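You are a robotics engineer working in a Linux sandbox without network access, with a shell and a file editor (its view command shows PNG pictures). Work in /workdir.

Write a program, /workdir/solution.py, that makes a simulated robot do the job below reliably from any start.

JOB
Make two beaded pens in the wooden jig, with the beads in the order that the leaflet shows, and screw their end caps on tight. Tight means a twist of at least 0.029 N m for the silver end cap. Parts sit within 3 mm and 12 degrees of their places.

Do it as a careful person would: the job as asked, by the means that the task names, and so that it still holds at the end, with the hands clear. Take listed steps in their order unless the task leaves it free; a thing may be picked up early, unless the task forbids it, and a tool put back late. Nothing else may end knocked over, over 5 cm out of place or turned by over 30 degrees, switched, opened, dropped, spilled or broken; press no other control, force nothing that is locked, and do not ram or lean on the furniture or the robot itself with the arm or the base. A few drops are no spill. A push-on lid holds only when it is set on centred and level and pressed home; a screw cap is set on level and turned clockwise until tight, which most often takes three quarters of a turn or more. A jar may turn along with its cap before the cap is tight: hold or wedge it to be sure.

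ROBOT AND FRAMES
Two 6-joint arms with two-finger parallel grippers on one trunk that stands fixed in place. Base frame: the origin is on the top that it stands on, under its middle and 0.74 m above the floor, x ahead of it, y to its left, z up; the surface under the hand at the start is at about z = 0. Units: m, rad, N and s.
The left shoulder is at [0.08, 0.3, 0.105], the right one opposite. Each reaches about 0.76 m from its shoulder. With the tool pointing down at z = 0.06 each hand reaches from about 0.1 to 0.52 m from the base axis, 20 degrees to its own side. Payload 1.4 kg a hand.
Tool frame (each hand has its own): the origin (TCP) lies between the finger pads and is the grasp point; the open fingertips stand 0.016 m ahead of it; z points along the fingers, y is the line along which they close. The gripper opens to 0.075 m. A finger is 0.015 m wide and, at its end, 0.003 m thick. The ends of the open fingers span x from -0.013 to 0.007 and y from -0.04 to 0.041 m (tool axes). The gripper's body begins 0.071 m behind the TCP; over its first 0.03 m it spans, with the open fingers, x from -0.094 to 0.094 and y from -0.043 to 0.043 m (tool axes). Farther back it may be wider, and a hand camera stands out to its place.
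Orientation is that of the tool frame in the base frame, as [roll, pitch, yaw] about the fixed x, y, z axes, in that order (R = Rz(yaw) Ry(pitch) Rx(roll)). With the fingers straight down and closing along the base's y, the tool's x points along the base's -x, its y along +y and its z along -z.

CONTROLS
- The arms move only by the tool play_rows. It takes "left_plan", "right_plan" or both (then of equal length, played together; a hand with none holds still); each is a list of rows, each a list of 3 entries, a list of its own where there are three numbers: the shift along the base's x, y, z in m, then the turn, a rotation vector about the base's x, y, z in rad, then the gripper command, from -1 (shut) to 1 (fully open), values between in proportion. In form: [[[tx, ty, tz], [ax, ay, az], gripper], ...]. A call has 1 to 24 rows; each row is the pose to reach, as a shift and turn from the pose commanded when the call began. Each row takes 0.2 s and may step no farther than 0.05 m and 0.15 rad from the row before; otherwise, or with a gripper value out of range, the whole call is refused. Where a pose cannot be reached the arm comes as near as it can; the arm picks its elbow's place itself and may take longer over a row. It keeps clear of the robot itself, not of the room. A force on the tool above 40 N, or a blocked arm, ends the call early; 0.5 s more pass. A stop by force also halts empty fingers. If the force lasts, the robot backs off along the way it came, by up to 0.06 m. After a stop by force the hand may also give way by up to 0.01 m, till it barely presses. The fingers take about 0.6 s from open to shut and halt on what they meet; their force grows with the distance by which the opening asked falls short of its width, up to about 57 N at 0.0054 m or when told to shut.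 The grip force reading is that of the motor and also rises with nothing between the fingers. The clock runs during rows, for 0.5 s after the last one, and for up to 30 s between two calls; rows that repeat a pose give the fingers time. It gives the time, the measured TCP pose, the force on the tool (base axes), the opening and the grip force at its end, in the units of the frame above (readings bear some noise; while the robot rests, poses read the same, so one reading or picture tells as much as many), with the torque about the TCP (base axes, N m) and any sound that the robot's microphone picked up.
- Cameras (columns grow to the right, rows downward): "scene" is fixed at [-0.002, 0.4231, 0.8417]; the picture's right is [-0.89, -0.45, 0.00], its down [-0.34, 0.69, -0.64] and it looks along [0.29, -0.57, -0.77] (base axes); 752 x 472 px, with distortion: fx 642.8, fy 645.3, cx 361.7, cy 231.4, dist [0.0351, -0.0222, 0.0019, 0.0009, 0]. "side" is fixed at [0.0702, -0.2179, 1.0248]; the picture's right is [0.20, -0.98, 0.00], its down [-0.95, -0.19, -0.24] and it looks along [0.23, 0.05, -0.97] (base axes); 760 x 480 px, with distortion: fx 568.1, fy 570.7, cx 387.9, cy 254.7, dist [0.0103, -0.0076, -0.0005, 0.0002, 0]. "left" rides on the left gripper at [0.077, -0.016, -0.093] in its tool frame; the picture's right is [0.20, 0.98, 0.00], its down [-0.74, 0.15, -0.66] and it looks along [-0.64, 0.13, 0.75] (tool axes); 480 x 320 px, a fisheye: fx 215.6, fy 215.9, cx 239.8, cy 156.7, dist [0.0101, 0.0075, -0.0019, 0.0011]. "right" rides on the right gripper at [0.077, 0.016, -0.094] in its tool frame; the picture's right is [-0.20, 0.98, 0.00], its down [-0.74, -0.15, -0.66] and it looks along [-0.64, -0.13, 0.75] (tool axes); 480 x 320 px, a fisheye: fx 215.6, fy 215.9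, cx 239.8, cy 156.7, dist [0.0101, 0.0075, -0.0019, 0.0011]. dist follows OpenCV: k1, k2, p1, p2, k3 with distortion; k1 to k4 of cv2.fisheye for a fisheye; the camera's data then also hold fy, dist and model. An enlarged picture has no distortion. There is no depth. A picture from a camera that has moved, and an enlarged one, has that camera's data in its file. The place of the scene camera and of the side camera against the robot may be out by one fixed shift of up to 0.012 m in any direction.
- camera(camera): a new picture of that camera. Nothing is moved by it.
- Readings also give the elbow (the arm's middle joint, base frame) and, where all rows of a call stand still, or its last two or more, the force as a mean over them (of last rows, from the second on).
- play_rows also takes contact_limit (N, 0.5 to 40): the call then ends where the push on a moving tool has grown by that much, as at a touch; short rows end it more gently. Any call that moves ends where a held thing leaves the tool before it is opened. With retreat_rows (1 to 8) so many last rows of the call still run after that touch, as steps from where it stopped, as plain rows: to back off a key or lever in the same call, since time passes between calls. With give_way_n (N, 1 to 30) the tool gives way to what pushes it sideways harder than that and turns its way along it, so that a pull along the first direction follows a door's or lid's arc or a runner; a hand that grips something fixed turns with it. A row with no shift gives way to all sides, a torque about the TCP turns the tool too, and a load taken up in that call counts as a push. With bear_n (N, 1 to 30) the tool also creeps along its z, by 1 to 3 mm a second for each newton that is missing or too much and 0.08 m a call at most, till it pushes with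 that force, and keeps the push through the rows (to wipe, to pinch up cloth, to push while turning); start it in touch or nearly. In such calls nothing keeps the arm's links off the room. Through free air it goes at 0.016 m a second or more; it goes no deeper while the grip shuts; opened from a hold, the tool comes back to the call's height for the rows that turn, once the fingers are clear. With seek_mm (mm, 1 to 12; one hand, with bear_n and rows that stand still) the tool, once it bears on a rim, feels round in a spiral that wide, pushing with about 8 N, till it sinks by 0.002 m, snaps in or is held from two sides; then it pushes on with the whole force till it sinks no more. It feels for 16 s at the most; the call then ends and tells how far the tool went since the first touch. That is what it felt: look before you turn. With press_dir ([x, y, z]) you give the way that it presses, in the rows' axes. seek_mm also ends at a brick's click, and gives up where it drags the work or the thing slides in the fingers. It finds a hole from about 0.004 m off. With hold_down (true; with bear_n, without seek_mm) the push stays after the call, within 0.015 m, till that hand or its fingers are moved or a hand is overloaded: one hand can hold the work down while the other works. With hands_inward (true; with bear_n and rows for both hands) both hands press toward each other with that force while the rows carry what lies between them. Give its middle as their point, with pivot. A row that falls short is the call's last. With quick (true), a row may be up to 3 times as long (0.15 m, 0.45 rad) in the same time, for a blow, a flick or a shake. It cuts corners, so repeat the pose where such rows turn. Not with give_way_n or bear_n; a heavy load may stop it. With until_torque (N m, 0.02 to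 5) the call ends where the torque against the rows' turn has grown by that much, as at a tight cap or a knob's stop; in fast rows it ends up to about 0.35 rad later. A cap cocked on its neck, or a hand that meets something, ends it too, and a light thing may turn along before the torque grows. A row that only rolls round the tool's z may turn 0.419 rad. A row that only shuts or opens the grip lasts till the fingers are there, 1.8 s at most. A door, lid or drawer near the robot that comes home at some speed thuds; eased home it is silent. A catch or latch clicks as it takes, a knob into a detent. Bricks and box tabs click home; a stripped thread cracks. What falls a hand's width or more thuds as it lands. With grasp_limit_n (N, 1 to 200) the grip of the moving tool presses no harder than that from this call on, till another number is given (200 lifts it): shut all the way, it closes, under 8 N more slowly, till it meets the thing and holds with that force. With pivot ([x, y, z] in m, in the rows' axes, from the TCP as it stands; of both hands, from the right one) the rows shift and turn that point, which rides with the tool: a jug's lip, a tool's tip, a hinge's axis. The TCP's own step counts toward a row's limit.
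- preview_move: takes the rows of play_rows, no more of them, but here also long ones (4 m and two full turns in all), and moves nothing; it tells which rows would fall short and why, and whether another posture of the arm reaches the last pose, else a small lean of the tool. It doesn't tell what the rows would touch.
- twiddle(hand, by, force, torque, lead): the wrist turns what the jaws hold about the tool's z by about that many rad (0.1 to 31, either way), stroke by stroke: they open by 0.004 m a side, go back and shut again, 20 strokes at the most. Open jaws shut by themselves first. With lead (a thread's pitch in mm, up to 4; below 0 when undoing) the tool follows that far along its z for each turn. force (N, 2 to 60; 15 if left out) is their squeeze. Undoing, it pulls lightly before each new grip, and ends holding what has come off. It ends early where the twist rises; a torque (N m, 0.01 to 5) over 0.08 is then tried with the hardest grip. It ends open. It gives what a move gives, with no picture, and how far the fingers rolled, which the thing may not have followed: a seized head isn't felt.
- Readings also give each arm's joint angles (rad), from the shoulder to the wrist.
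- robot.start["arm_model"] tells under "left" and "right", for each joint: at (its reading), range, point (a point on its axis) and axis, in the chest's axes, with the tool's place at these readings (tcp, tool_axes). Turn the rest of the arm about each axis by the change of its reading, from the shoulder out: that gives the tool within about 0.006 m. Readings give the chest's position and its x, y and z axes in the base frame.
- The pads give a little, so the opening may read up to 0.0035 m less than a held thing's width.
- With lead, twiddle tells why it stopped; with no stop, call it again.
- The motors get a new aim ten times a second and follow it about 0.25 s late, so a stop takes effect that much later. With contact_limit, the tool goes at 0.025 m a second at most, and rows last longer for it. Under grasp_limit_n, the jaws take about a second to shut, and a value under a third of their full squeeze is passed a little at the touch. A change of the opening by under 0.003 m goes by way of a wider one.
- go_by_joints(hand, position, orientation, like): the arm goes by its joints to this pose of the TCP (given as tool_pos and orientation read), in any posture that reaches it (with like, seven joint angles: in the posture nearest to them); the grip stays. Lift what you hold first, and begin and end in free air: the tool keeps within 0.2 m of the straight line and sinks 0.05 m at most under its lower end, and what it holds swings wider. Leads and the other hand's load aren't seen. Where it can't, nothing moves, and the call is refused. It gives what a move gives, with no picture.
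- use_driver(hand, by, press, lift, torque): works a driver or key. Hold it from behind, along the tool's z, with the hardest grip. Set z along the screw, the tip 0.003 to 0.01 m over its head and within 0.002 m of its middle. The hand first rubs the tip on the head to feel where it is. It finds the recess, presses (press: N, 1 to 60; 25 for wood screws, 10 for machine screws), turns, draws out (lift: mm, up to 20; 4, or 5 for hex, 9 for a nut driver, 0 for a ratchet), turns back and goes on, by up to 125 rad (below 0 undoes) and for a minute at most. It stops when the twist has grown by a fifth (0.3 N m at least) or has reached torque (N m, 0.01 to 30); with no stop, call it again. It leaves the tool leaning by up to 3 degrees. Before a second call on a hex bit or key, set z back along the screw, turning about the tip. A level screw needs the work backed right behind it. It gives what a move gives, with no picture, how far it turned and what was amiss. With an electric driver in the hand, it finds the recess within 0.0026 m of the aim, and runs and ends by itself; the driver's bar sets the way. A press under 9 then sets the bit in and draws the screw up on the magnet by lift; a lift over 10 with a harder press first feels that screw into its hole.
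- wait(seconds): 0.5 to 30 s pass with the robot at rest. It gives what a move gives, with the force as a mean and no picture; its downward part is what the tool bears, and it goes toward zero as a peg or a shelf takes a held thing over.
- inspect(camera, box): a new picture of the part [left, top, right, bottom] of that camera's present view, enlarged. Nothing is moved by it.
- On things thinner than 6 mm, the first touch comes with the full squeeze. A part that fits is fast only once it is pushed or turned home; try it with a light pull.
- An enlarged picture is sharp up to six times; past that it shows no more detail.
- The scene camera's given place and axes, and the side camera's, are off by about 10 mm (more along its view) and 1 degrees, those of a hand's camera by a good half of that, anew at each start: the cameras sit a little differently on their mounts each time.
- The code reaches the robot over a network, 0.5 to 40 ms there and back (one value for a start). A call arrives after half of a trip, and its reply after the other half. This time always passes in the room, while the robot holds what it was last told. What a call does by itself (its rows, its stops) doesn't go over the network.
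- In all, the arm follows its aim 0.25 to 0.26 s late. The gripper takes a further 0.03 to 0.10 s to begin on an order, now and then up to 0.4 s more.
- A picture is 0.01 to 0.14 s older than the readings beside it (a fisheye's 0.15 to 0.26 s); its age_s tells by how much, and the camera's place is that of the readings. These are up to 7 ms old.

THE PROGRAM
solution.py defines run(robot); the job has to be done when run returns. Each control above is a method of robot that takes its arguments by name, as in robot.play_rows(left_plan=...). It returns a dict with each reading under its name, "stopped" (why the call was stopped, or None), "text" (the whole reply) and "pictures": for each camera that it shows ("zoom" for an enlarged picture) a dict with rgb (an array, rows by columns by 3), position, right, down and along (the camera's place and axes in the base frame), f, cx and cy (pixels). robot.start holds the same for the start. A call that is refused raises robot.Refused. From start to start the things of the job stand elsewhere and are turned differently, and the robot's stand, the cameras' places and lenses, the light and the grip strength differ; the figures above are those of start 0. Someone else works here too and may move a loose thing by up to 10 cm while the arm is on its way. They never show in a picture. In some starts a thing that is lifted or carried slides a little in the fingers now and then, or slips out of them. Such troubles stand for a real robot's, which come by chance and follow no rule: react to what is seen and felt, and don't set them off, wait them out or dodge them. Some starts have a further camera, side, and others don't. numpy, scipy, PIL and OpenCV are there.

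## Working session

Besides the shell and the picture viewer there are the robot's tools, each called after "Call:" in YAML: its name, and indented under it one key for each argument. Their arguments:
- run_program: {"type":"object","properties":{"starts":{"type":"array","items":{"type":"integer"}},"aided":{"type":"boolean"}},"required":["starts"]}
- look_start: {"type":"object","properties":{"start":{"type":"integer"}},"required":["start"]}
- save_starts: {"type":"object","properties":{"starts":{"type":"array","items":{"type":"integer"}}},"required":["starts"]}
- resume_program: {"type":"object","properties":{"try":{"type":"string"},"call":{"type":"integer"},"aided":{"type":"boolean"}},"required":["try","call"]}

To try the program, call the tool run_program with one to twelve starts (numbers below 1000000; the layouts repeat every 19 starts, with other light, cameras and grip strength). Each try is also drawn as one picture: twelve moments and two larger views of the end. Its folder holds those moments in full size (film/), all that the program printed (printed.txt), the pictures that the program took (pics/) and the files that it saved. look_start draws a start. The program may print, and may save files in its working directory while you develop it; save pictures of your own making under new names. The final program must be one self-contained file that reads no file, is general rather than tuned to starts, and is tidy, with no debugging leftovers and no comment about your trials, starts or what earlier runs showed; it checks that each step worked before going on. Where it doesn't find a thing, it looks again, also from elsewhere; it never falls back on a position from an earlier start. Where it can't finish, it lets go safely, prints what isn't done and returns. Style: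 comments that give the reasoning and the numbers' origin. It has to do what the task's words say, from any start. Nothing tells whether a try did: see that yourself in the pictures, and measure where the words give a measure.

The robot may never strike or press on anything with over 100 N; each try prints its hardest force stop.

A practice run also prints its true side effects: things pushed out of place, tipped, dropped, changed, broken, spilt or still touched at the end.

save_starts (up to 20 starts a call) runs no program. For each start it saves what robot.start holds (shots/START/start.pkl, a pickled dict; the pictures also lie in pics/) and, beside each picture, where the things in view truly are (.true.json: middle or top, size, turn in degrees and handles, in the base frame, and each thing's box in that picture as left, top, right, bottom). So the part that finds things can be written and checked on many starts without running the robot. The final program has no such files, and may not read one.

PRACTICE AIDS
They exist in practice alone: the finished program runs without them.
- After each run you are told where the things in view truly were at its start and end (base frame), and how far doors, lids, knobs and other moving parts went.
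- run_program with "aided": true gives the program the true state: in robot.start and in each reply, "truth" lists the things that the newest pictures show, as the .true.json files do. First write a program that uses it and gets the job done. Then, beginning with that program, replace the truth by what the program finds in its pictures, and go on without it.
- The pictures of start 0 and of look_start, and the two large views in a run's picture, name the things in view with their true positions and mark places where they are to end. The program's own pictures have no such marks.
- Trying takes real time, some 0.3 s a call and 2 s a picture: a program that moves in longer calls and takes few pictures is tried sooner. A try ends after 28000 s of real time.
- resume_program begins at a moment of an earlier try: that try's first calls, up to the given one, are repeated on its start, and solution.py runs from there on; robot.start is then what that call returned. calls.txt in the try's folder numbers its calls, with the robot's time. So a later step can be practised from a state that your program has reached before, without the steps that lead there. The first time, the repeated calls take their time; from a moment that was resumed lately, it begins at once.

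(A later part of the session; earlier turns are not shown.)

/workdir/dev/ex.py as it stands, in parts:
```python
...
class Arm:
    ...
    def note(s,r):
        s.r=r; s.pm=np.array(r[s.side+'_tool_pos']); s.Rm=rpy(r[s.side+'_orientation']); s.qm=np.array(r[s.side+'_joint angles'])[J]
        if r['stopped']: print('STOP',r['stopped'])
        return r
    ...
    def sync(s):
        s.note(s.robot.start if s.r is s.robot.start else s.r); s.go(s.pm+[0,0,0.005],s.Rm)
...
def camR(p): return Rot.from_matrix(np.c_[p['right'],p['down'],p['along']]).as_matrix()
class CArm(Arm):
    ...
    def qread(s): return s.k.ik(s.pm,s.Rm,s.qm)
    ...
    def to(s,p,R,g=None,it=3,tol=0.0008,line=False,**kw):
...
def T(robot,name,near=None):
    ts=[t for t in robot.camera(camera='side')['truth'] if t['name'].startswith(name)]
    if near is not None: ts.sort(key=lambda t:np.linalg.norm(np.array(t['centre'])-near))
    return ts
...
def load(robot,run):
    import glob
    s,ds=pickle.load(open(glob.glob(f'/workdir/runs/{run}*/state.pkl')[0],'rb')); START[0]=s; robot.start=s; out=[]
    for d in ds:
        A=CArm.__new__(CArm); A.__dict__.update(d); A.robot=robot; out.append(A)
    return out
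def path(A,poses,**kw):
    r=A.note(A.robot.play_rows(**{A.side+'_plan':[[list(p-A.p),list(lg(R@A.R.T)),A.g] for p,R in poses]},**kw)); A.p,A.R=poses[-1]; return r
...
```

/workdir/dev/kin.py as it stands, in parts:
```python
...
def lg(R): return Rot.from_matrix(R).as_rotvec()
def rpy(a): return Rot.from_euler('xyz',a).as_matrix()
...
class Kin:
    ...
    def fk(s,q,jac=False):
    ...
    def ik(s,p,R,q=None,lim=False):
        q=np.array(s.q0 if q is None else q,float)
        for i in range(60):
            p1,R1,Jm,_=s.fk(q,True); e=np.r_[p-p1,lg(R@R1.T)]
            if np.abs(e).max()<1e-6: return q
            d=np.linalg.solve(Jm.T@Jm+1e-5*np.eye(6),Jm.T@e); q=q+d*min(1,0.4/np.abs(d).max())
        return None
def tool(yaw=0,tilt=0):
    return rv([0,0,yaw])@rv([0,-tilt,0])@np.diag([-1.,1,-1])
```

Call:
resume_program:
  try: "016_start0"
  call: 49
  aided: true

```text
start 0: the program ran to its end; ended at 117 s after 112 calls; force stops 0; side effects: none; picture: runs/017_start0/film.png
truly, at the start (base frame, m): pen blank middle [0.417, 0.09, 0.082], turned -85.0 degrees; purple round bead middle [0.346, 0.235, 0.008], turned 160.0 degrees; black daisy bead middle [0.25, -0.042, 0.009], turned -87.0 degrees; yellow drum bead middle [0.248, -0.083, 0.007], turned 98.0 degrees; pink round bead middle [0.093, 0.008, 0.007], turned 30.0 degrees; pen blank middle [0.421, 0.018, 0.082], turned -85.0 degrees; purple round bead middle [0.211, -0.092, 0.008], turned 100.0 degrees; black daisy bead middle [0.376, -0.259, 0.009], turned -11.0 degrees; yellow drum bead middle [0.272, -0.29, 0.017], turned 130.0 degrees; pink round bead middle [0.331, -0.459, 0.007], turned 139.0 degrees; silver end cap middle [0.322, 0.072, 0.017], turned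 -45.0 degrees; silver end cap middle [0.425, -0.064, 0.007], turned 18.0 degrees; bearing cover middle [0.365, 0.3, 0.005], turned -87.0 degrees; bearing cover middle [0.365, 0.36, 0.005], turned -93.0 degrees; catch tray middle [0.48, 0.325, 0.009], turned -90.0 degrees; crank handle middle [0.237, 0.321, 0.009], turned -90.0 degrees
truly, at the end (base frame, m): pen blank middle [0.325, -0.05, 0.082], turned -90.0 degrees; purple round bead middle [0.346, 0.235, 0.008], turned 160.0 degrees; black daisy bead middle [0.325, -0.05, 0.102], turned -77.0 degrees; yellow drum bead middle [0.324, -0.05, 0.118], turned 100.0 degrees; pink round bead middle [0.093, 0.008, 0.007], turned 30.0 degrees; pen blank middle [0.421, 0.021, 0.082], turned -84.0 degrees; purple round bead middle [0.401, -0.058, 0.009], turned 81.0 degrees; black daisy bead middle [0.376, -0.259, 0.009], turned -11.0 degrees; yellow drum bead middle [0.272, -0.29, 0.017], turned 130.0 degrees; pink round bead middle [0.4, -0.133, 0.008], turned 56.0 degrees; silver end cap middle [0.322, 0.072, 0.017], turned -45.0 degrees; silver end cap middle [0.425, -0.064, 0.007], turned 18.0 degrees; bead board middle [0.305, 0.11, 0.008], turned -90.0 degrees; pen blank rack middle [0.417, 0.055, 0.02], turned -84.0 degrees; leaflet middle [0.588, -0.069, 0.133], turned -92.0 degrees; crank handle middle [0.237, 0.321, 0.009], turned -90.0 degrees
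0, 1.0, 0.0], [0.0, 0.0, 1.0]]
heard: thud
    purple [0.403, -0.051, 0.011] 80.0 100 [-0.002, 0.025]
    pen [0.324, -0.05, 0.082] -90.0 1 [0.005, 0.158]
right at [250.8 -43.  110.7] err [ 0.8 -1.   1.7] [1.5, 2.0, 1.6] 0.0452
right at [246.9 -44.8  37.6] err [ 0.1  0.2 -0.4] [0.3, -0.7, 0.3] 0.0452
right at [247.2 -45.   18.6] err [0.4 0.  0.6] [-0.5, 0.6, -0.2] 0.0452
width 0.0209
right at [322.3 -50.1 194.8] err [-1.7 -0.1  1.8] [0.2, 1.0, 1.2] 0.0209
    black [0.32, -0.045, 0.189] -86.0 0 [0.18, 0.198]
    black [0.326, -0.049, 0.168] -86.0 1 [0.158, 0.177]
    black [0.326, -0.049, 0.17] -86.0 1 [0.161, 0.179]
[328.7 -53.8 172.2] [ -5.2  -3.  -12. ] [-0.4, -0.6, 3.8] [-0.01, 0.01, -0.01] 0.0209 []
    black [0.327, -0.048, 0.167] -86.0 2 [0.157, 0.176]
    pen [0.326, -0.048, 0.082] -90.0 2 [0.005, 0.158]

    black [0.325, -0.05, 0.102] -77.0 0 [0.093, 0.111]
    pen [0.325, -0.05, 0.082] -90.0 0 [0.005, 0.158]
right at [250.4 -81.2 110.9] err [2.4 1.8 3.9] [1.4, 1.8, 1.7] 0.0449
right at [244.6 -86.   35.7] err [-0.3 -0.1 -0.3] [-0.9, -0.8, 0.8] 0.0449
right at [244.2 -86.3  16.8] err [-0.6 -0.3  0.8] [0.5, -0.3, 0.5] 0.0449
width 0.014
right at [322.7 -49.1 198.3] err [-1.3  0.9  5.3] [-2.5, -1.9, -2.9] 0.014
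    yellow [0.322, -0.043, 0.191] 100.0 1 [0.184, 0.198]
    yellow [0.324, -0.049, 0.165] 100.0 1 [0.158, 0.172]
    yellow [0.324, -0.049, 0.165] 100.0 1 [0.157, 0.172]
[326.2 -57.5 160.1] [-0.4 -1.1  0.2] [1.4, 1.6, 0.9] [-0.07, 0.01, 0.01] 0.014 []
    yellow [0.325, -0.052, 0.152] 100.0 1 [0.145, 0.16]
    pen [0.325, -0.051, 0.082] -90.0 1 [0.005, 0.158]

    yellow [0.326, -0.05, 0.118] 100.0 0 [0.111, 0.125]
    pen [0.325, -0.05, 0.082] -90.0 0 [0.005, 0.158]
right at [ 329.6 -463.3  107.9] err [-1.4 -4.3  1.4] [1.7, -0.5, 0.6] 0.0454
right at [ 326.9 -456.1   34.4] err [-0.2  0.8 -1.1] [0.8, -0.7, 1.2] 0.0454
right at [ 327.8 -457.4   15.9] err [ 0.6 -0.5  0.4] [0.4, 1.2, 0.1] 0.0454
width 0.0151
right at [323.1 -49.8 194.5] err [-0.9  0.2  1.5] [-1.3, -1.1, -1.9] 0.0151
    pink [0.323, -0.043, 0.186] -153.0 1 [0.18, 0.193]
    pink [0.323, -0.045, 0.167] -153.0 2 [0.16, 0.174]
    pink [0.327, -0.053, 0.17] -153.0 2 [0.163, 0.177]
[327.2 -56.7 171.7] [ -4.4  -2.  -15. ] [0.4, -0.4, 5.2] [-0.02, 0.01, 0.0] 0.0151 []
    pink [0.329, -0.051, 0.165] -153.0 2 [0.158, 0.171]
    pen [0.326, -0.048, 0.081] -90.0 2 [0.005, 0.158]

    pink [0.35, -0.13, 0.05] -24.0 122 [0.038, 0.062]
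    pen [0.325, -0.05, 0.082] -90.0 0 [0.005, 0.158]
```

```bash
cd /workdir; cat runs/017_start0/printed.txt | grep -v '^right at' | cut -c1-150
```

```text
[325.1 -52.3  81.5] [ -6.5   4.  -19. ] [-0.1, 1.1, 4.9] [0.09, 0.06, 0.02] 0.0097 []
    pen [0.325, -0.049, 0.082] -88.0 1 [0.005, 0.158]
[325.5 -52.1  82.5] [-0.6  0.  -0.8] [-1.2, 2.8, -0.5] [-0.04, -0.02, -0.04] 0.0097 []
    pen [0.324, -0.049, 0.082] -89.0 2 [0.005, 0.159]
    pen [0.324, -0.05, 0.082] -90.0 1 [0.005, 0.158]
    pen [0.324, -0.05, 0.082] -90.0 1 [0.005, 0.158]
left at [250.4  69.3 220.9] err [ 0.4 -0.7  0.9] [0.2, -1.7, 1.1] 0.0751
width 0.0172
    purple [0.319, -0.047, 0.187] 101.0 1 [0.179, 0.195]
    purple [0.325, -0.048, 0.172] 102.0 0 [0.164, 0.179]
    purple [0.325, -0.049, 0.165] 102.0 1 [0.158, 0.173]
[330.9 -52.7 172. ] [ -4.5  -3.3 -13.5] [0.0, 1.4, 4.4] [-0.01, 0.03, -0.04] 0.0172 []
    purple [0.329, -0.048, 0.166] 102.0 2 [0.158, 0.174]
    pen [0.326, -0.048, 0.082] -90.0 2 [0.005, 0.158]
.0952, -0.2685, 0.3657]
right joints allow a turn about the tool's z of: [2.094, -2.094]
chest position: [-0.0, 0.0, 0.1049]
chest axes: [[1.0, 0.0, 0.0], [0.0, 1.0, 0.0], [0.0, 0.0, 1.0]]
heard: thud
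    purple [0.403, -0.051, 0.011] 80.0 100 [-0.002, 0.025]
    pen [0.324, -0.05, 0.082] -90.0 1 [0.005, 0.158]
width 0.0209
    black [0.32, -0.045, 0.189] -86.0 0 [0.18, 0.198]
    black [0.326, -0.049, 0.168] -86.0 1 [0.158, 0.177]
    black [0.326, -0.049, 0.17] -86.0 1 [0.161, 0.179]
[328.7 -53.8 172.2] [ -5.2  -3.  -12. ] [-0.4, -0.6, 3.8] [-0.01, 0.01, -0.01] 0.0209 []
    black [0.327, -0.048, 0.167] -86.0 2 [0.157, 0.176]
    pen [0.326, -0.048, 0.082] -90.0 2 [0.005, 0.158]

    black [0.325, -0.05, 0.102] -77.0 0 [0.093, 0.111]
    pen [0.325, -0.05, 0.082] -90.0 0 [0.005, 0.158]
width 0.014
    yellow [0.322, -0.043, 0.191] 100.0 1 [0.184, 0.198]
    yellow [0.324, -0.049, 0.165] 100.0 1 [0.158, 0.172]
    yellow [0.324, -0.049, 0.165] 100.0 1 [0.157, 0.172]
[326.2 -57.5 160.1] [-0.4 -1.1  0.2] [1.4, 1.6, 0.9] [-0.07, 0.01, 0.01] 0.014 []
    yellow [0.325, -0.052, 0.152] 100.0 1 [0.145, 0.16]
    pen [0.325, -0.051, 0.082] -90.0 1 [0.005, 0.158]

    yellow [0.326, -0.05, 0.118] 100.0 0 [0.111, 0.125]
    pen [0.325, -0.05, 0.082] -90.0 0 [0.005, 0.158]
width 0.0151
    pink [0.323, -0.043, 0.186] -153.0 1 [0.18, 0.193]
    pink [0.323, -0.045, 0.167] -153.0 2 [0.16, 0.174]
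    pink [0.327, -0.053, 0.17] -153.0 2 [0.163, 0.177]
[327.2 -56.7 171.7] [ -4.4  -2.  -15. ] [0.4, -0.4, 5.2] [-0.02, 0.01, 0.0] 0.0151 []
    pink [0.329, -0.051, 0.165] -153.0 2 [0.158, 0.171]
    pen [0.326, -0.048, 0.081] -90.0 2 [0.005, 0.158]

    pink [0.35, -0.13, 0.05] -24.0 122 [0.038, 0.062]
    pen [0.325, -0.05, 0.082] -90.0 0 [0.005, 0.158]
```

```bash
cd /workdir
cat > solution.py <<'E'
import sys,pickle; sys.path.insert(0,'/workdir/dev')
from ex import *
def run(robot):
    L=CArm(robot,'left');R=CArm(robot,'right')
    L.sync();R.sync()
    L.to([0.33,0.05,0.17],tool(-0.75,0.45),it=0); R.to([0.33,-0.10,0.17],tool(0.65,0.45),it=0)
    rng=np.random.default_rng(0); D=[]; q0={A.side:A.qread() for A in (L,R)}
    lag=np.array([4,10,6,6,5,4])/1000
    for i in range(150):
        plan={}; rec={}
        mode=i%3
        for A in (L,R):
            q=A.qread(); d=np.zeros(6)
            for j in (1,3,4):
                if rng.random()<0.75:
                    s=np.sign(q0[A.side][j]-q[j]+rng.normal()*0.008); d[j]=s*(lag[j]*0.7+rng.uniform(0,0.009))
            qc=q+d; qp=A.k.ik(A.p,A.R,q)
            seq=[qc] if mode==0 else [qc,qc,qc] if mode==1 else [q+0.6*d,q+0.8*d,q+0.9*d,qc]
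            plan[A.side+'_plan']=[[list(p-A.p),list(lg(Rr@A.R.T)),1] for p,Rr in map(A.k.fk,seq)]; rec[A.side]=(q,qc,qp)
            A.p,A.R=A.k.fk(qc)
        r=robot.play_rows(**plan)
        for A in (L,R):
            A.note(r); D.append((A.side,mode,*rec[A.side],A.qread(),r[A.side+'_contact_force']+r[A.side+'_torque']))
    pickle.dump((robot.start,D),open('log.pkl','wb'))
E
```

```text
(no output)
```

Call:
run_program:
  starts: [0]

```text
start 0: the program ran to its end; ended at 163 s after 154 calls; force stops 0; side effects: none; picture: runs/018_start0/film.png
truly, at the start (base frame, m): pen blank middle [0.417, 0.09, 0.082], turned -85.0 degrees; purple round bead middle [0.346, 0.235, 0.008], turned 160.0 degrees; black daisy bead middle [0.25, -0.042, 0.009], turned -87.0 degrees; yellow drum bead middle [0.248, -0.083, 0.007], turned 98.0 degrees; pink round bead middle [0.093, 0.008, 0.007], turned 30.0 degrees; pen blank middle [0.421, 0.018, 0.082], turned -85.0 degrees; purple round bead middle [0.211, -0.092, 0.008], turned 100.0 degrees; black daisy bead middle [0.376, -0.259, 0.009], turned -11.0 degrees; yellow drum bead middle [0.272, -0.29, 0.017], turned 130.0 degrees; pink round bead middle [0.331, -0.459, 0.007], turned 139.0 degrees; silver end cap middle [0.322, 0.072, 0.017], turned -45.0 degrees; silver end cap middle [0.425, -0.064, 0.007], turned 18.0 degrees; bearing cover middle [0.365, 0.3, 0.005], turned -87.0 degrees; bearing cover middle [0.365, 0.36, 0.005], turned -93.0 degrees; catch tray middle [0.48, 0.325, 0.009], turned -90.0 degrees; crank handle middle [0.237, 0.321, 0.009], turned -90.0 degrees
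truly, at the end (base frame, m): pen blank middle [0.417, 0.09, 0.082], turned -85.0 degrees; purple round bead middle [0.346, 0.235, 0.008], turned 160.0 degrees; black daisy bead middle [0.25, -0.042, 0.009], turned -87.0 degrees; yellow drum bead middle [0.248, -0.083, 0.007], turned 98.0 degrees; pink round bead middle [0.093, 0.008, 0.007], turned 30.0 degrees; pen blank middle [0.421, 0.018, 0.082], turned -85.0 degrees; purple round bead middle [0.211, -0.092, 0.008], turned 100.0 degrees; black daisy bead middle [0.376, -0.259, 0.009], turned -11.0 degrees; yellow drum bead middle [0.272, -0.29, 0.017], turned 130.0 degrees; pink round bead middle [0.331, -0.459, 0.007], turned 139.0 degrees; silver end cap middle [0.322, 0.072, 0.017], turned -45.0 degrees; silver end cap middle [0.425, -0.064, 0.007], turned 18.0 degrees; bead board middle [0.305, 0.11, 0.008], turned -90.0 degrees; pen blank rack middle [0.418, 0.055, 0.02], turned -85.0 degrees; leaflet middle [0.588, -0.069, 0.133], turned -92.0 degrees; bearing cover middle [0.365, 0.3, 0.005], turned -87.0 degrees
left at [329.3  50.8 169.3] err [-0.7  0.8 -0.7] [3.8, -2.3, 2.2] 0.0751
right at [ 337.4 -108.5  165. ] err [ 7.4 -8.5 -5. ] [5.3, -0.9, -0.7] 0.0747
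```

```bash
cd /workdir; python3 -c "import matplotlib" ; cat > dev/plot.py <<'E'
import numpy as np,cv2
def scat(sets,xr,yr,title='',W=400,H=300):
    im=np.full((H,W,3),255,np.uint8); X=lambda x:int((x-xr[0])/(xr[1]-xr[0])*W); Y=lambda y:int(H-(y-yr[0])/(yr[1]-yr[0])*H)
    def st(r):
        s=10**np.floor(np.log10((r[1]-r[0])/2)); return s if (r[1]-r[0])/s<12 else s*2 if (r[1]-r[0])/s<16 else s*5
    for x in np.arange(np.ceil(xr[0]/st(xr))*st(xr),xr[1],st(xr)): cv2.line(im,(X(x),0),(X(x),H),(220,)*3 if abs(x)>1e-9 else (120,)*3); cv2.putText(im,'%g'%round(x,6),(X(x)+2,H-3),0,0.35,(0,0,0))
    for y in np.arange(np.ceil(yr[0]/st(yr))*st(yr),yr[1],st(yr)): cv2.line(im,(0,Y(y)),(W,Y(y)),(220,)*3 if abs(y)>1e-9 else (120,)*3); cv2.putText(im,'%g'%round(y,6),(2,Y(y)-2),0,0.35,(0,0,0))
    for (x,y),c in zip(sets,[(0,0,255),(0,160,0),(255,0,0),(0,0,0),(200,0,200),(0,180,220)]):
        for a,b in zip(x,y): cv2.circle(im,(X(a),Y(b)),2,c,-1)
    cv2.putText(im,title,(30,14),0,0.5,(0,0,0)); cv2.rectangle(im,(0,0),(W-1,H-1),(0,0,0)); return im
E
python3 - <<'E'
import sys,pickle,glob; sys.path.insert(0,'dev')
from plot import *; from ex import *
s,D=pickle.load(open(glob.glob('runs/018*/log.pkl')[0],'rb'))
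rows=[]
for side in('left','right'):
    k=Kin(s,side); d=[x for x in D if x[0]==side]; m=np.array([x[1] for x in d]); q,qc,qp,qa=[np.array([x[i] for x in d])*1000 for i in (2,3,4,5)]
    rows.append(np.hstack([scat([((qc-q)[m==i,j],(qa-q)[m==i,j]) for i in range(3)],(-18,18),(-12,12),f'{side} j{j}') for j in (1,3,4)]))
    print('still joints moved rms',(qa-q)[:,[0,2,5]].std(0))
    tau=np.array([k.fk(x[5],True)[2].T@x[6] for x in d])
    for j in range(6):
        A=np.c_[(qc-qa)[:,j]/1000,np.ones(len(d))]; c=np.linalg.lstsq(A,tau[:,j],rcond=None)[0]; print(j,c.round(2),(tau[:,j]-A@c).std().round(3))
cv2.imwrite('tmp/m.png',np.vstack(rows))
E
```

```text
still joints moved rms [1.28864968 2.05153822 1.62608043]
0 [23.72 -0.03] 0.205
1 [-3.58 -0.09] 0.234
2 [-5.83 -0.13] 0.398
3 [-9.56 -0.08] 0.3
4 [-6.78  0.01] 0.092
5 [-0.66 -0.01] 0.036
still joints moved rms [1.40018293 1.92154467 1.52343806]
0 [ 5.71 -0.06] 0.192
1 [-8.34  0.05] 0.216
2 [45.71  0.05] 0.404
3 [-14.37  -0.04] 0.265
4 [-3.79  0.02] 0.092
5 [ 2.8  -0.01] 0.033Traceback (most recent call last):
  File "<string>", line 1, in <module>
    import matplotlib
ModuleNotFoundError: No module named 'matplotlib'
```

View /workdir/tmp/m.png

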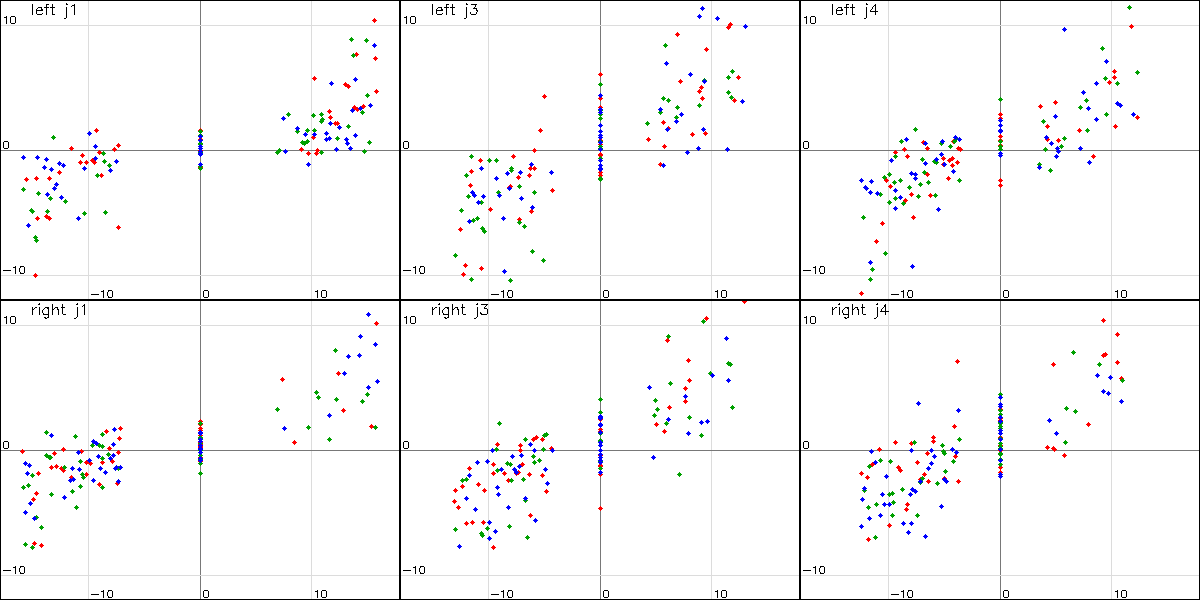

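```bash
cd /workdir; python3 - <<'E'
s=open('solution.py').read()
s=s.replace("L.to([0.33,0.05,0.17],tool(-0.75,0.45),it=0); R.to([0.33,-0.10,0.17],tool(0.65,0.45),it=0)","L.to([0.42,0.25,0.19],tool(-0.15,0.45),it=0); R.to([0.42,-0.25,0.19],tool(0.15,0.45),it=0)")
s=s.replace("seq=[qc] if mode==0 else [qc,qc,qc] if mode==1 else [q+0.6*d,q+0.8*d,q+0.9*d,qc]","n=(1,6,18)[mode]; seq=[qp+(qc-qp)*(i+1)/n for i in range(n)]")
s=s.replace("range(150)","range(120)").replace("mode=i%3","mode=i//40")
open('solution.py','w').write(s)
E
cat > tmp/an.py <<'E'
import sys,pickle,glob; sys.path.insert(0,'dev')
from plot import *; from ex import *
np.set_printoptions(precision=2,suppress=True,linewidth=170)
s,D=pickle.load(open(glob.glob(f'runs/{sys.argv[1]}*/log.pkl')[0],'rb'))
rows=[]
for side in('left','right'):
    k=Kin(s,side); d=[x for x in D if x[0]==side]; m=np.array([x[1] for x in d]); q,qc,qp,qa=[np.array([x[i] for x in d])*1000 for i in (2,3,4,5)]
    rows.append(np.hstack([scat([((qc-q)[m==i,j],(qa-q)[m==i,j]) for i in range(3)],(-18,18),(-12,12),f'{side} j{j}') for j in (1,3,4)]))
    for i in range(3): print('still joints moved',(qa-q)[m==i][:,[0,2,5]].mean(0),(qa-q)[m==i][:,[0,2,5]].std(0))
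    tau=np.array([k.fk(x[5],True)[2].T@x[6] for x in d])
    for j in range(6):
        A=np.c_[(qc-qa)[:,j]/1000,np.ones(len(d))]; c=np.linalg.lstsq(A,tau[:,j],rcond=None)[0]; print(j,c.round(2),(tau[:,j]-A@c).std().round(3))
cv2.imwrite('tmp/m.png',np.vstack(rows))
E
```

```text
(no output)
```

Call:
run_program:
  starts: [0]

```text
start 0: the program ran to its end; ended at 268 s after 124 calls; force stops 0; side effects: none; picture: runs/019_start0/film.png
truly, at the start (base frame, m): pen blank middle [0.417, 0.09, 0.082], turned -85.0 degrees; purple round bead middle [0.346, 0.235, 0.008], turned 160.0 degrees; black daisy bead middle [0.25, -0.042, 0.009], turned -87.0 degrees; yellow drum bead middle [0.248, -0.083, 0.007], turned 98.0 degrees; pink round bead middle [0.093, 0.008, 0.007], turned 30.0 degrees; pen blank middle [0.421, 0.018, 0.082], turned -85.0 degrees; purple round bead middle [0.211, -0.092, 0.008], turned 100.0 degrees; black daisy bead middle [0.376, -0.259, 0.009], turned -11.0 degrees; yellow drum bead middle [0.272, -0.29, 0.017], turned 130.0 degrees; pink round bead middle [0.331, -0.459, 0.007], turned 139.0 degrees; silver end cap middle [0.322, 0.072, 0.017], turned -45.0 degrees; silver end cap middle [0.425, -0.064, 0.007], turned 18.0 degrees; bearing cover middle [0.365, 0.3, 0.005], turned -87.0 degrees; bearing cover middle [0.365, 0.36, 0.005], turned -93.0 degrees; catch tray middle [0.48, 0.325, 0.009], turned -90.0 degrees; crank handle middle [0.237, 0.321, 0.009], turned -90.0 degrees
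truly, at the end (base frame, m): pen blank middle [0.417, 0.09, 0.082], turned -85.0 degrees; purple round bead middle [0.346, 0.235, 0.008], turned 160.0 degrees; black daisy bead middle [0.25, -0.042, 0.009], turned -87.0 degrees; yellow drum bead middle [0.248, -0.083, 0.007], turned 98.0 degrees; pink round bead middle [0.093, 0.008, 0.007], turned 30.0 degrees; pen blank middle [0.421, 0.018, 0.082], turned -85.0 degrees; purple round bead middle [0.211, -0.092, 0.008], turned 100.0 degrees; black daisy bead middle [0.376, -0.259, 0.009], turned -11.0 degrees; yellow drum bead middle [0.272, -0.29, 0.017], turned 130.0 degrees; pink round bead middle [0.331, -0.459, 0.007], turned 139.0 degrees; silver end cap middle [0.322, 0.072, 0.017], turned -45.0 degrees; silver end cap middle [0.425, -0.064, 0.007], turned 18.0 degrees; bearing cover middle [0.365, 0.3, 0.005], turned -87.0 degrees; catch tray middle [0.48, 0.325, 0.009], turned -90.0 degrees; bead board middle [0.216, -0.304, 0.008], turned -112.0 degrees; bearing cover middle [0.365, 0.36, 0.005], turned -93.0 degrees
left at [421.8 250.5 188. ] err [ 1.8  0.5 -2. ] [4.9, -0.5, 2.7] 0.0751
right at [ 420.1 -253.   188.2] err [ 0.1 -3.  -1.8] [0.1, -0.2, 0.3] 0.0748
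```

```bash
cd /workdir; python3 tmp/an.py 019
```

```text
still joints moved [-0.23  1.48 -0.17] [1.25 3.31 1.31]
still joints moved [0.04 0.46 0.1 ] [1.45 2.21 1.37]
still joints moved [-0.03  0.41  0.06] [1.19 2.19 1.4 ]
0 [40.39  0.02] 0.178
1 [-0.47 -0.01] 0.261
2 [-36.28  -0.09] 0.486
3 [-10.94  -0.05] 0.348
4 [-3.46 -0.01] 0.087
5 [6.26 0.  ] 0.035
still joints moved [-0.02  1.78  0.18] [1.39 2.67 1.27]
still joints moved [0.18 1.66 0.47] [1.59 2.07 1.34]
still joints moved [0.36 2.69 0.73] [1.33 2.87 1.37]
0 [-8.21 -0.03] 0.182
1 [-4.03  0.03] 0.203
2 [-4.99  0.01] 0.406
3 [-16.05   0.04] 0.287
4 [-4.27  0.01] 0.087
5 [ 0.51 -0.  ] 0.035
```

View /workdir/tmp/m.png

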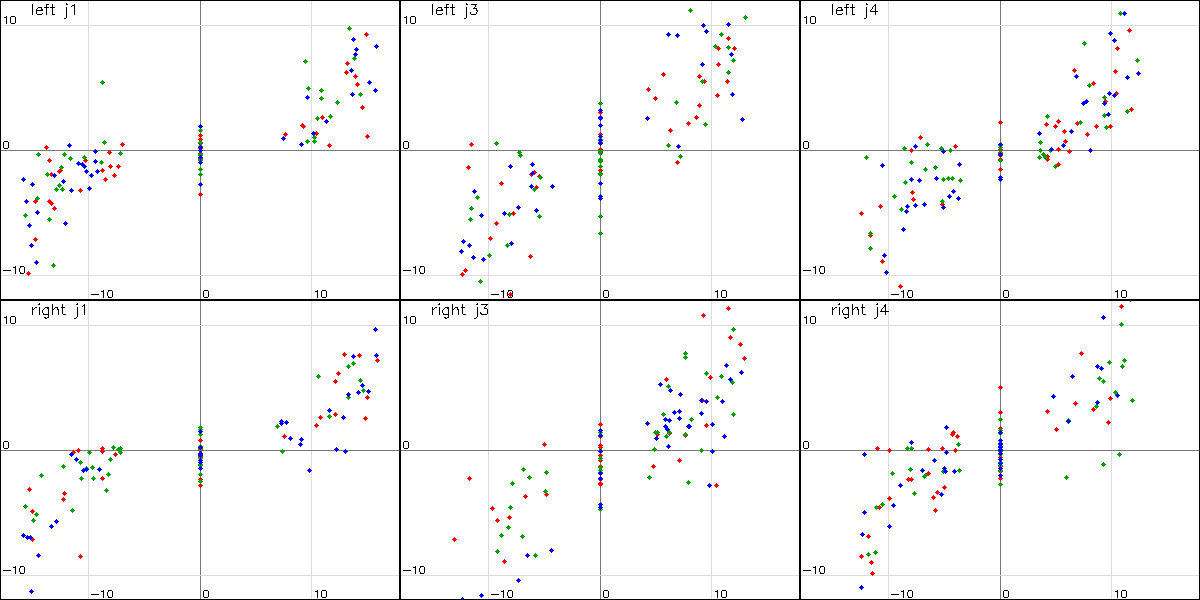

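```bash
cd /workdir; python3 - <<'E'
import sys,pickle,glob; sys.path.insert(0,'dev')
from ex import *
np.set_printoptions(precision=2,suppress=True,linewidth=170)
s,log=pickle.load(open('runs/007_start0/log.pkl','rb'))
for side in('left','right'):
    k=Kin(s,side); E=[];F=[]
    for c,p,r in log:
        if c==side and p.get('model')=='fisheye':
            q=np.array(r[side+'_joint angles'])[J]; pf,Rf=k.fk(q); pm=np.array(r[side+'_tool_pos']);Rm=rpy(r[side+'_orientation'])
            E.append(np.r_[pm-pf,lg(Rm@Rf.T)]); F.append(np.r_[Rm.T@(p['position']-pm),lg(Rm.T@camR(p))])
    print(np.mean(E,0)*1000,np.std(E,0)*1000,np.std(F,0)*1000)
print(r['text']); print({k:v for k,v in p.items() if k!='rgb'})
s,D=pickle.load(open(glob.glob(f'runs/019*/log.pkl')[0],'rb'))
d=[x for x in D if x[0]=='left']
for x in d[80:104]: print(((x[3]-x[2])*1000).round(0),((x[5]-x[2])*1000).round(1))
E
```

```text
[ 0.03  0.02  0.02 -0.05 -0.03  0.2 ] [0.17 0.18 0.22 0.83 0.89 1.06] [0.41 0.84 0.3  0.77 0.75 0.64]
[-0.    0.01  0.14  0.22  0.23 -0.1 ] [0.2  0.22 0.31 0.86 0.82 0.96] [0.48 0.3  0.17 0.77 0.79 0.68]
time: 129.7
left_tool_pos: [0.2593, 0.3006, 0.3316]
left_orientation: [3.141, 1.23, 3.142]
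left_contact_force: [0.1, -0.3, -1.0]
left_torque: [-0.05, 0.01, 0.01]
left_gripper_width: 0.0267
left_finger_force: 0.0
left_joint angles: [-0.014, -0.895, 0.0, 1.894, 0.913, 1.559, -0.005]
left_elbow: [-0.1277, 0.2976, 0.2691]
right_tool_pos: [0.2398, -0.103, 0.1607]
right_orientation: [-3.14, 0.072, -2.32]
right_contact_force: [-0.4, -1.7, -1.7]
right_torque: [0.05, -0.02, 0.05]
right_gripper_width: 0.0268
right_finger_force: 0.1
right_joint angles: [0.831, 0.091, 0.0, 1.58, 1.401, 1.574, 0.009]
right_elbow: [0.0904, -0.2676, 0.3705]
right joints allow a turn about the tool's z of: [2.094, -2.094]
chest position: [-0.0, 0.0, 0.1049]
chest axes: [[1.0, 0.0, 0.0], [0.0, 1.0, 0.0], [0.0, 0.0, 1.0]]
{'position': array([ 0.17, -0.15,  0.25]), 'right': array([-0.58,  0.81,  0.01]), 'down': array([0.58, 0.4 , 0.71]), 'along': array([ 0.57,  0.42, -0.71]), 'f': 519.0, 'cx': 239.2, 'cy': 442.8, 'age_s': 0.166}
[  0. -10.   0.   7. -11.   0.] [ 2.2 -2.   3.8  0.3 -1.3  3.8]
[  0. -16.   0.   7.  10.   0.] [ 1.9 -4.1 -3.1  9.2  4.6 -1. ]
[ 0. -9.  0. -8. -7.  0.] [-1.1 -0.9  0.3 -1.4 -2.5 -1. ]
[  0. -15.   0.  13.  -8.   0.] [-1.4 -6.   0.6  2.5 -2.4  1.5]
[ 0. 14.  0. 10. 10.  0.] [-2.1  8.1  4.4  9.5  4.4 -2. ]
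[  0. -12.   0. -13.  -9.   0.] [ -0.4  -5.9   1.3 -14.3  -6.3  -0.2]
[ 0.  0.  0. 12. -8.  0.] [ 2.  -0.6 -0.7 14.4 -4.5  0.9]
[ 0.  9.  0. -6.  7.  0.] [-0.3  0.5  0.4 -2.9  5.8 -0.3]
[ 0. 14.  0.  0.  8.  0.] [-1.9  6.3  2.1  0.5 -0.1 -2.7]
[ 0.  7.  0. -6.  5.  0.] [ 0.2  0.9  1.  -1.9  0.1  0.2]
[  0.   0.   0.   0. -10.   0.] [-0.   1.9 -2.5  0.8 -9.8  0.9]
[ 0. -9.  0.  0.  8.  0.] [ 1.3 -1.7 -0.9  2.6  3.9 -0.7]
[  0. -12.   0.   0.  12.   0.] [ 0.5 -2.5  0.1 -3.7  6.1  0.5]
[  0. -12.   0.   0.  10.   0.] [ 1.5 -3.3 -0.8  1.1  8.8  4.1]
[ 0.  0.  0. 12.  0.  0.] [-1.1 -1.   3.6  4.5 -2.4 -1. ]
[  0. -10.   0. -11.   9.   0.] [-2.4 -3.1 -0.2 -8.7  3.7 -0.3]
[ 0. 16.  0. -4. -8.  0.] [-0.8  4.8  1.2 -2.9 -4.5  1. ]
[  0. -16.   0. -11.  -7.   0.] [ 1.3 -2.4  1.  -8.6 -4.4 -0.6]
[  0.   0.   0. -11.   7.   0.] [-0.7  0.2  1.1 -3.3  3.7 -0.6]
[ 0. 10.  0. 13.  0.  0.] [ 0.8  4.2 -1.6 13.4 -0.4 -1.2]
[  0. -15.   0. -12.  10.   0.] [ 1.1 -2.8 -2.2 -8.1  9.3  1. ]
[  0. -13.   0.  -6.  -6.   0.] [ 0.5 -2.1 -1.8 -1.2 -2.3 -0.4]
[ 0. 16.  0. -6. -5.  0.] [-0.5  8.3  0.6 -4.8 -3.7  0.5]
[ 0. 14.  0.  6. -8.  0.] [ 1.7  8.8 -2.   9.2  0.2  2.4]
```

```bash
cd /workdir
cat >> dev/ex.py <<'E'
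import itertools
def fuse(k,r,side):
    q=np.array(r[side+'_joint angles'])[J]; p,R,Jm,_=k.fk(q,True)
    e=np.r_[np.array(r[side+'_tool_pos'])-p,lg(rpy(r[side+'_orientation'])@R.T)]; w=1/np.array([1e-4]*3+[8e-4]*3)
    A=np.vstack([Jm*w[:,None],np.eye(6)/3.5e-4]); return q+np.linalg.lstsq(A,np.r_[e*w,np.zeros(6)],rcond=None)[0]
CArm.qread=lambda s:fuse(s.k,s.r,s.side)
SUB=[c for n in (1,2,3) for c in itertools.combinations(range(5),n)]+[tuple(range(6))]
def drive(A,d,extra=None,**kw):
    if not hasattr(A,'lag'): A.lag=np.array([[-4,-9,-5,-5,-4.5,-4],[4,9,5,5,4.5,4]])/1000
    q=A.qread(); qc=q+d+np.where(d>0,A.lag[1],np.where(d<0,A.lag[0],A.lag.mean(0)))
    path(A,[A.k.fk(qc)],**kw); qa=A.qread()
    for j in range(6):
        mv=qa[j]-q[j]; l=qc[j]-qa[j]
        if abs(mv)>0.0012: i=int(mv>0); A.lag[i,j]+=0.25*(l-A.lag[i,j])
        elif d[j]: i=int(d[j]>0); A.lag[i,j]+=0.25*(l-A.lag[i,j])
    return qa-q
def fine(A,pt,goal,tol,n=10,log=None):
    tol=np.array(tol)
    for it in range(n):
        q=A.qread(); p,R,Jm,_=A.k.fk(q,True); r=R@pt; e=(goal-p-r)/tol
        if log is not None: log.append(e*tol)
        if np.hypot(*e[:2])<1 and abs(e[2])<1: return it
        Jp=(Jm[:3]+np.cross(Jm[3:].T,r).T)/tol[:,None]; Ja=np.vstack([Jp,Jm[3:]/0.03]); ea=np.r_[e,0,0,0]; best=None
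        for c in SUB:
            c=list(c); x=np.linalg.lstsq(Ja[:,c],ea,rcond=None)[0]
            cost=((ea-Ja[:,c]@x)**2).sum()+(Jp[:,c]**2).sum()*0.0012**2
            if best is None or cost<best[0]: best=(cost,c,x)
        d=np.zeros(6); d[best[1]]=best[2]; drive(A,d)
    return n
E
cat > solution.py <<'E'
import sys,pickle; sys.path.insert(0,'/workdir/dev')
from ex import *
np.set_printoptions(precision=1,suppress=True,linewidth=170)
def run(robot):
    L=CArm(robot,'left');R=CArm(robot,'right')
    L.sync();R.sync()
    rng=np.random.default_rng(0)
    for A,P,yaw in ((L,[0.35,0.05,0.19],-0.7),(R,[0.35,-0.2,0.19],0.3)):
        A.to(P,tool(yaw,0.45),it=0); p0=A.pm; N=[];DS=[]
        for i in range(12):
            log=[]; g=p0+rng.uniform(-3,3,3)/1000
            N.append(fine(A,np.zeros(3),g,[0.0004,0.0004,0.001],log=log))
            if i in(9,10): print(np.array(log)*1000)
            a=A.pm; d=np.zeros(6); d[1]=0.004/A.k.fk(A.qread(),True)[2][2,1]*-1; drive(A,d); DS.append((A.pm-a)*1000)
        print(N,A.lag*1000); print(np.array(DS).T)
        A.to([0.35,0.3 if A is L else -0.3,0.2],tool(0,0.45),it=0)
E
```

```text
(no output)
```

Call:
run_program:
  starts: [0]

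```text
start 0: the program ran to its end; ended at 108 s after 146 calls; force stops 0; side effects: none; picture: runs/020_start0/film.png
truly, at the start (base frame, m): pen blank middle [0.417, 0.09, 0.082], turned -85.0 degrees; purple round bead middle [0.346, 0.235, 0.008], turned 160.0 degrees; black daisy bead middle [0.25, -0.042, 0.009], turned -87.0 degrees; yellow drum bead middle [0.248, -0.083, 0.007], turned 98.0 degrees; pink round bead middle [0.093, 0.008, 0.007], turned 30.0 degrees; pen blank middle [0.421, 0.018, 0.082], turned -85.0 degrees; purple round bead middle [0.211, -0.092, 0.008], turned 100.0 degrees; black daisy bead middle [0.376, -0.259, 0.009], turned -11.0 degrees; yellow drum bead middle [0.272, -0.29, 0.017], turned 130.0 degrees; pink round bead middle [0.331, -0.459, 0.007], turned 139.0 degrees; silver end cap middle [0.322, 0.072, 0.017], turned -45.0 degrees; silver end cap middle [0.425, -0.064, 0.007], turned 18.0 degrees; bearing cover middle [0.365, 0.3, 0.005], turned -87.0 degrees; bearing cover middle [0.365, 0.36, 0.005], turned -93.0 degrees; catch tray middle [0.48, 0.325, 0.009], turned -90.0 degrees; crank handle middle [0.237, 0.321, 0.009], turned -90.0 degrees
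truly, at the end (base frame, m): pen blank middle [0.417, 0.09, 0.082], turned -85.0 degrees; purple round bead middle [0.346, 0.235, 0.008], turned 160.0 degrees; black daisy bead middle [0.25, -0.042, 0.009], turned -87.0 degrees; yellow drum bead middle [0.248, -0.083, 0.007], turned 98.0 degrees; pink round bead middle [0.093, 0.008, 0.007], turned 30.0 degrees; pen blank middle [0.421, 0.018, 0.082], turned -85.0 degrees; purple round bead middle [0.211, -0.092, 0.008], turned 100.0 degrees; black daisy bead middle [0.376, -0.259, 0.009], turned -11.0 degrees; yellow drum bead middle [0.272, -0.29, 0.017], turned 130.0 degrees; pink round bead middle [0.331, -0.459, 0.007], turned 139.0 degrees; silver end cap middle [0.322, 0.072, 0.017], turned -45.0 degrees; silver end cap middle [0.425, -0.064, 0.007], turned 18.0 degrees; bearing cover middle [0.365, 0.3, 0.005], turned -87.0 degrees; bearing cover middle [0.365, 0.36, 0.005], turned -93.0 degrees; crank handle middle [0.237, 0.321, 0.009], turned -90.0 degrees; catch tray middle [0.48, 0.325, 0.009], turned -90.0 degrees
left at [349.4  51.6 189.2] err [-0.6  1.6 -0.8] [1.5, -0.1, 0.2] 0.0751
[[ 1.5  3.5  3.8]
 [ 0.7  1.7  2. ]
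 [ 0.   0.7  1.4]
 [ 0.3  0.4 -0.6]
 [ 0.   0.1 -1.1]
 [ 0.6 -0.1 -0.7]
 [ 0.3 -0.2 -0.6]]
[[-3.  -2.  -2.2]
 [-0.2  0.4 -0.3]
 [-0.5  0.3 -0.5]
 [-0.2 -0.6 -0.1]
 [ 0.2 -0.  -0.2]]
[10, 10, 2, 6, 4, 5, 2, 7, 2, 6, 4, 3] [[  1.6 -10.7  -5.5   5.6  -3.    1. ]
 [ -2.5   9.   -5.3  -0.    2.9  -2.2]]
[[ 0.4  0.   1.1  1.  -0.2  0.7  1.3  0.7  0.6  1.4  0.6 -0.3]
 [-0.1 -0.2 -0.5 -0.1 -0.2 -0.2 -0.9 -1.1 -1.4  0.1 -0.4  0.3]
 [-4.9 -3.4 -4.7 -5.3 -2.7 -2.3 -2.2 -5.7 -6.1 -1.4 -0.4 -3.4]]
left at [348.9 300.5 198.7] err [-1.1  0.5 -1.3] [0.9, -0.4, 1.2] 0.0751
right at [ 351.7 -200.   188.7] err [ 1.7 -0.  -1.3] [-0.2, -0.1, -1.0] 0.0748
[[ 0.2  1.   6.8]
 [ 0.4 -0.7  0.2]
 [ 0.3 -0.2  0.4]]
[[-2.3  2.6  1.9]
 [ 0.2  0.5 -0. ]
 [ 0.   0.8 -0. ]
 [ 0.1  0.5  0.6]
 [-0.2  0.4  0.1]
 [-0.6  0.  -1.6]
 [-1.   0.  -0.4]
 [ 0.1  0.1 -0.3]]
[3, 2, 7, 8, 7, 1, 2, 3, 3, 2, 7, 10] [[ 1.4 -3.8 -4.7 -0.5 -3.5  1.3]
 [-2.7  7.9 -0.3 -3.3  3.4 -1.6]]
[[ 1.5  0.8  1.6  0.9  1.1  0.7  0.5  0.5  0.7  0.3  1.   1.2]
 [ 0.   1.1  0.3  0.5  0.4  0.7  0.6  0.7  0.   1.1  0.7  0.5]
 [-4.4 -3.4 -4.4 -2.5 -3.2 -3.2 -2.4 -2.3 -3.2 -3.4 -4.2 -4.5]]
right at [ 350.5 -299.1  200. ] err [0.5 0.9 0. ] [1.1, 0.7, 1.9] 0.0748
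```

```bash
cd /workdir; ls runs/017_start0/pics/*zoom.png; python3 - <<'E'
import cv2,glob,numpy as np
f=sorted(glob.glob('runs/017_start0/pics/*zoom.png'))[-9:]
ims=[cv2.imread(f[i])[::-1,::-1] for i in (0,4,6,8)]; cv2.imwrite('tmp/m.png',np.hstack(ims))
E
```

```text
runs/017_start0/pics/060_zoom.png
runs/017_start0/pics/089_zoom.png
runs/017_start0/pics/094_zoom.png
runs/017_start0/pics/118_zoom.png
runs/017_start0/pics/122_zoom.png
runs/017_start0/pics/146_zoom.png
runs/017_start0/pics/150_zoom.png
runs/017_start0/pics/176_zoom.png
runs/017_start0/pics/180_zoom.png
runs/017_start0/pics/185_zoom.png
```

View /workdir/tmp/m.png

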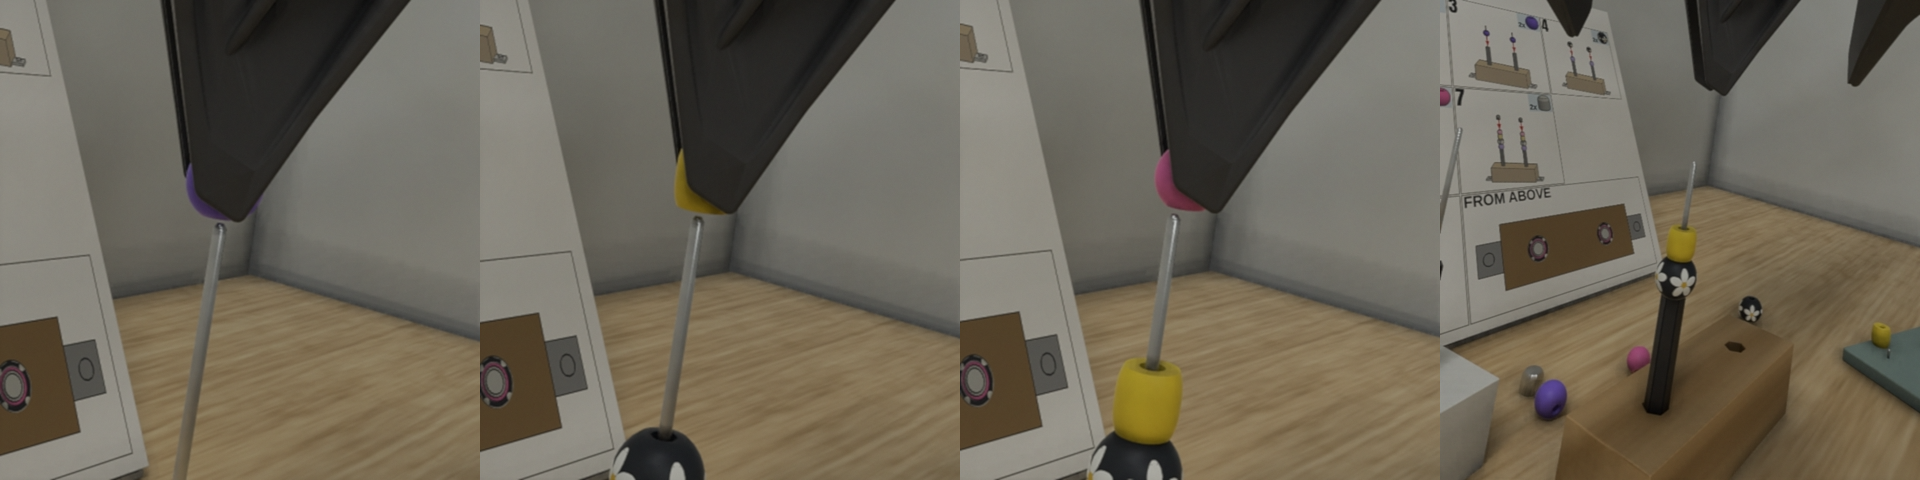

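```bash
cd /workdir; python3 - <<'E'
import sys,pickle; sys.path.insert(0,'dev')
from ex import *
s=pickle.load(open('shots/0/start.pkl','rb')); k=Kin(s,'right'); print(k.rng.round(2))
for r in (0.3,0.36,0.40,0.44,0.5,0.55):
    P=np.array([0.06+r,-0.3,0.162]); out=[]
    for tilt in (0,0.15,0.3,0.45,0.6,0.75):
        ok=[]
        for yaw in np.arange(-120,121,5):
            R=tool(np.radians(yaw),tilt); q0=np.array([0,0.4,1.3,1.3,1.57,0]); q=k.ik(P-R[:,2]*0.012,R,q0)
            if q is not None and (q>k.rng[:,0]+0.06).all() and (q<k.rng[:,1]-0.06).all(): ok.append(yaw)
        out.append('%.2f:%s'%(tilt,(int(min(ok)),int(max(ok)),len(ok)*5) if ok else '-'))
    print(r,*out)
E
```

```text
[[-2.58  3.02]
 [-1.54  2.06]
 [ 0.03  3.05]
 [-1.54  1.54]
 [ 0.03  3.11]
 [-2.06  2.06]]
0.3 0.00:- 0.15:(-65, 65, 135) 0.30:(-75, 75, 155) 0.45:(-75, 75, 155) 0.60:(-75, 75, 155) 0.75:(-70, 70, 145)
0.36 0.00:- 0.15:(-25, 25, 55) 0.30:(-65, 65, 135) 0.45:(-70, 70, 145) 0.60:(-70, 70, 145) 0.75:(-70, 70, 145)
0.4 0.00:- 0.15:- 0.30:(-50, 50, 105) 0.45:(-65, 65, 135) 0.60:(-70, 70, 145) 0.75:(-70, 70, 145)
0.44 0.00:- 0.15:- 0.30:(-25, 25, 55) 0.45:(-55, 55, 115) 0.60:(-65, 65, 135) 0.75:(-65, 65, 135)
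0.5 0.00:- 0.15:- 0.30:- 0.45:(-20, 20, 45) 0.60:(-50, 50, 105) 0.75:(-60, 60, 125)
0.55 0.00:- 0.15:- 0.30:- 0.45:- 0.60:(-10, 10, 25) 0.75:(-40, 40, 85)
```

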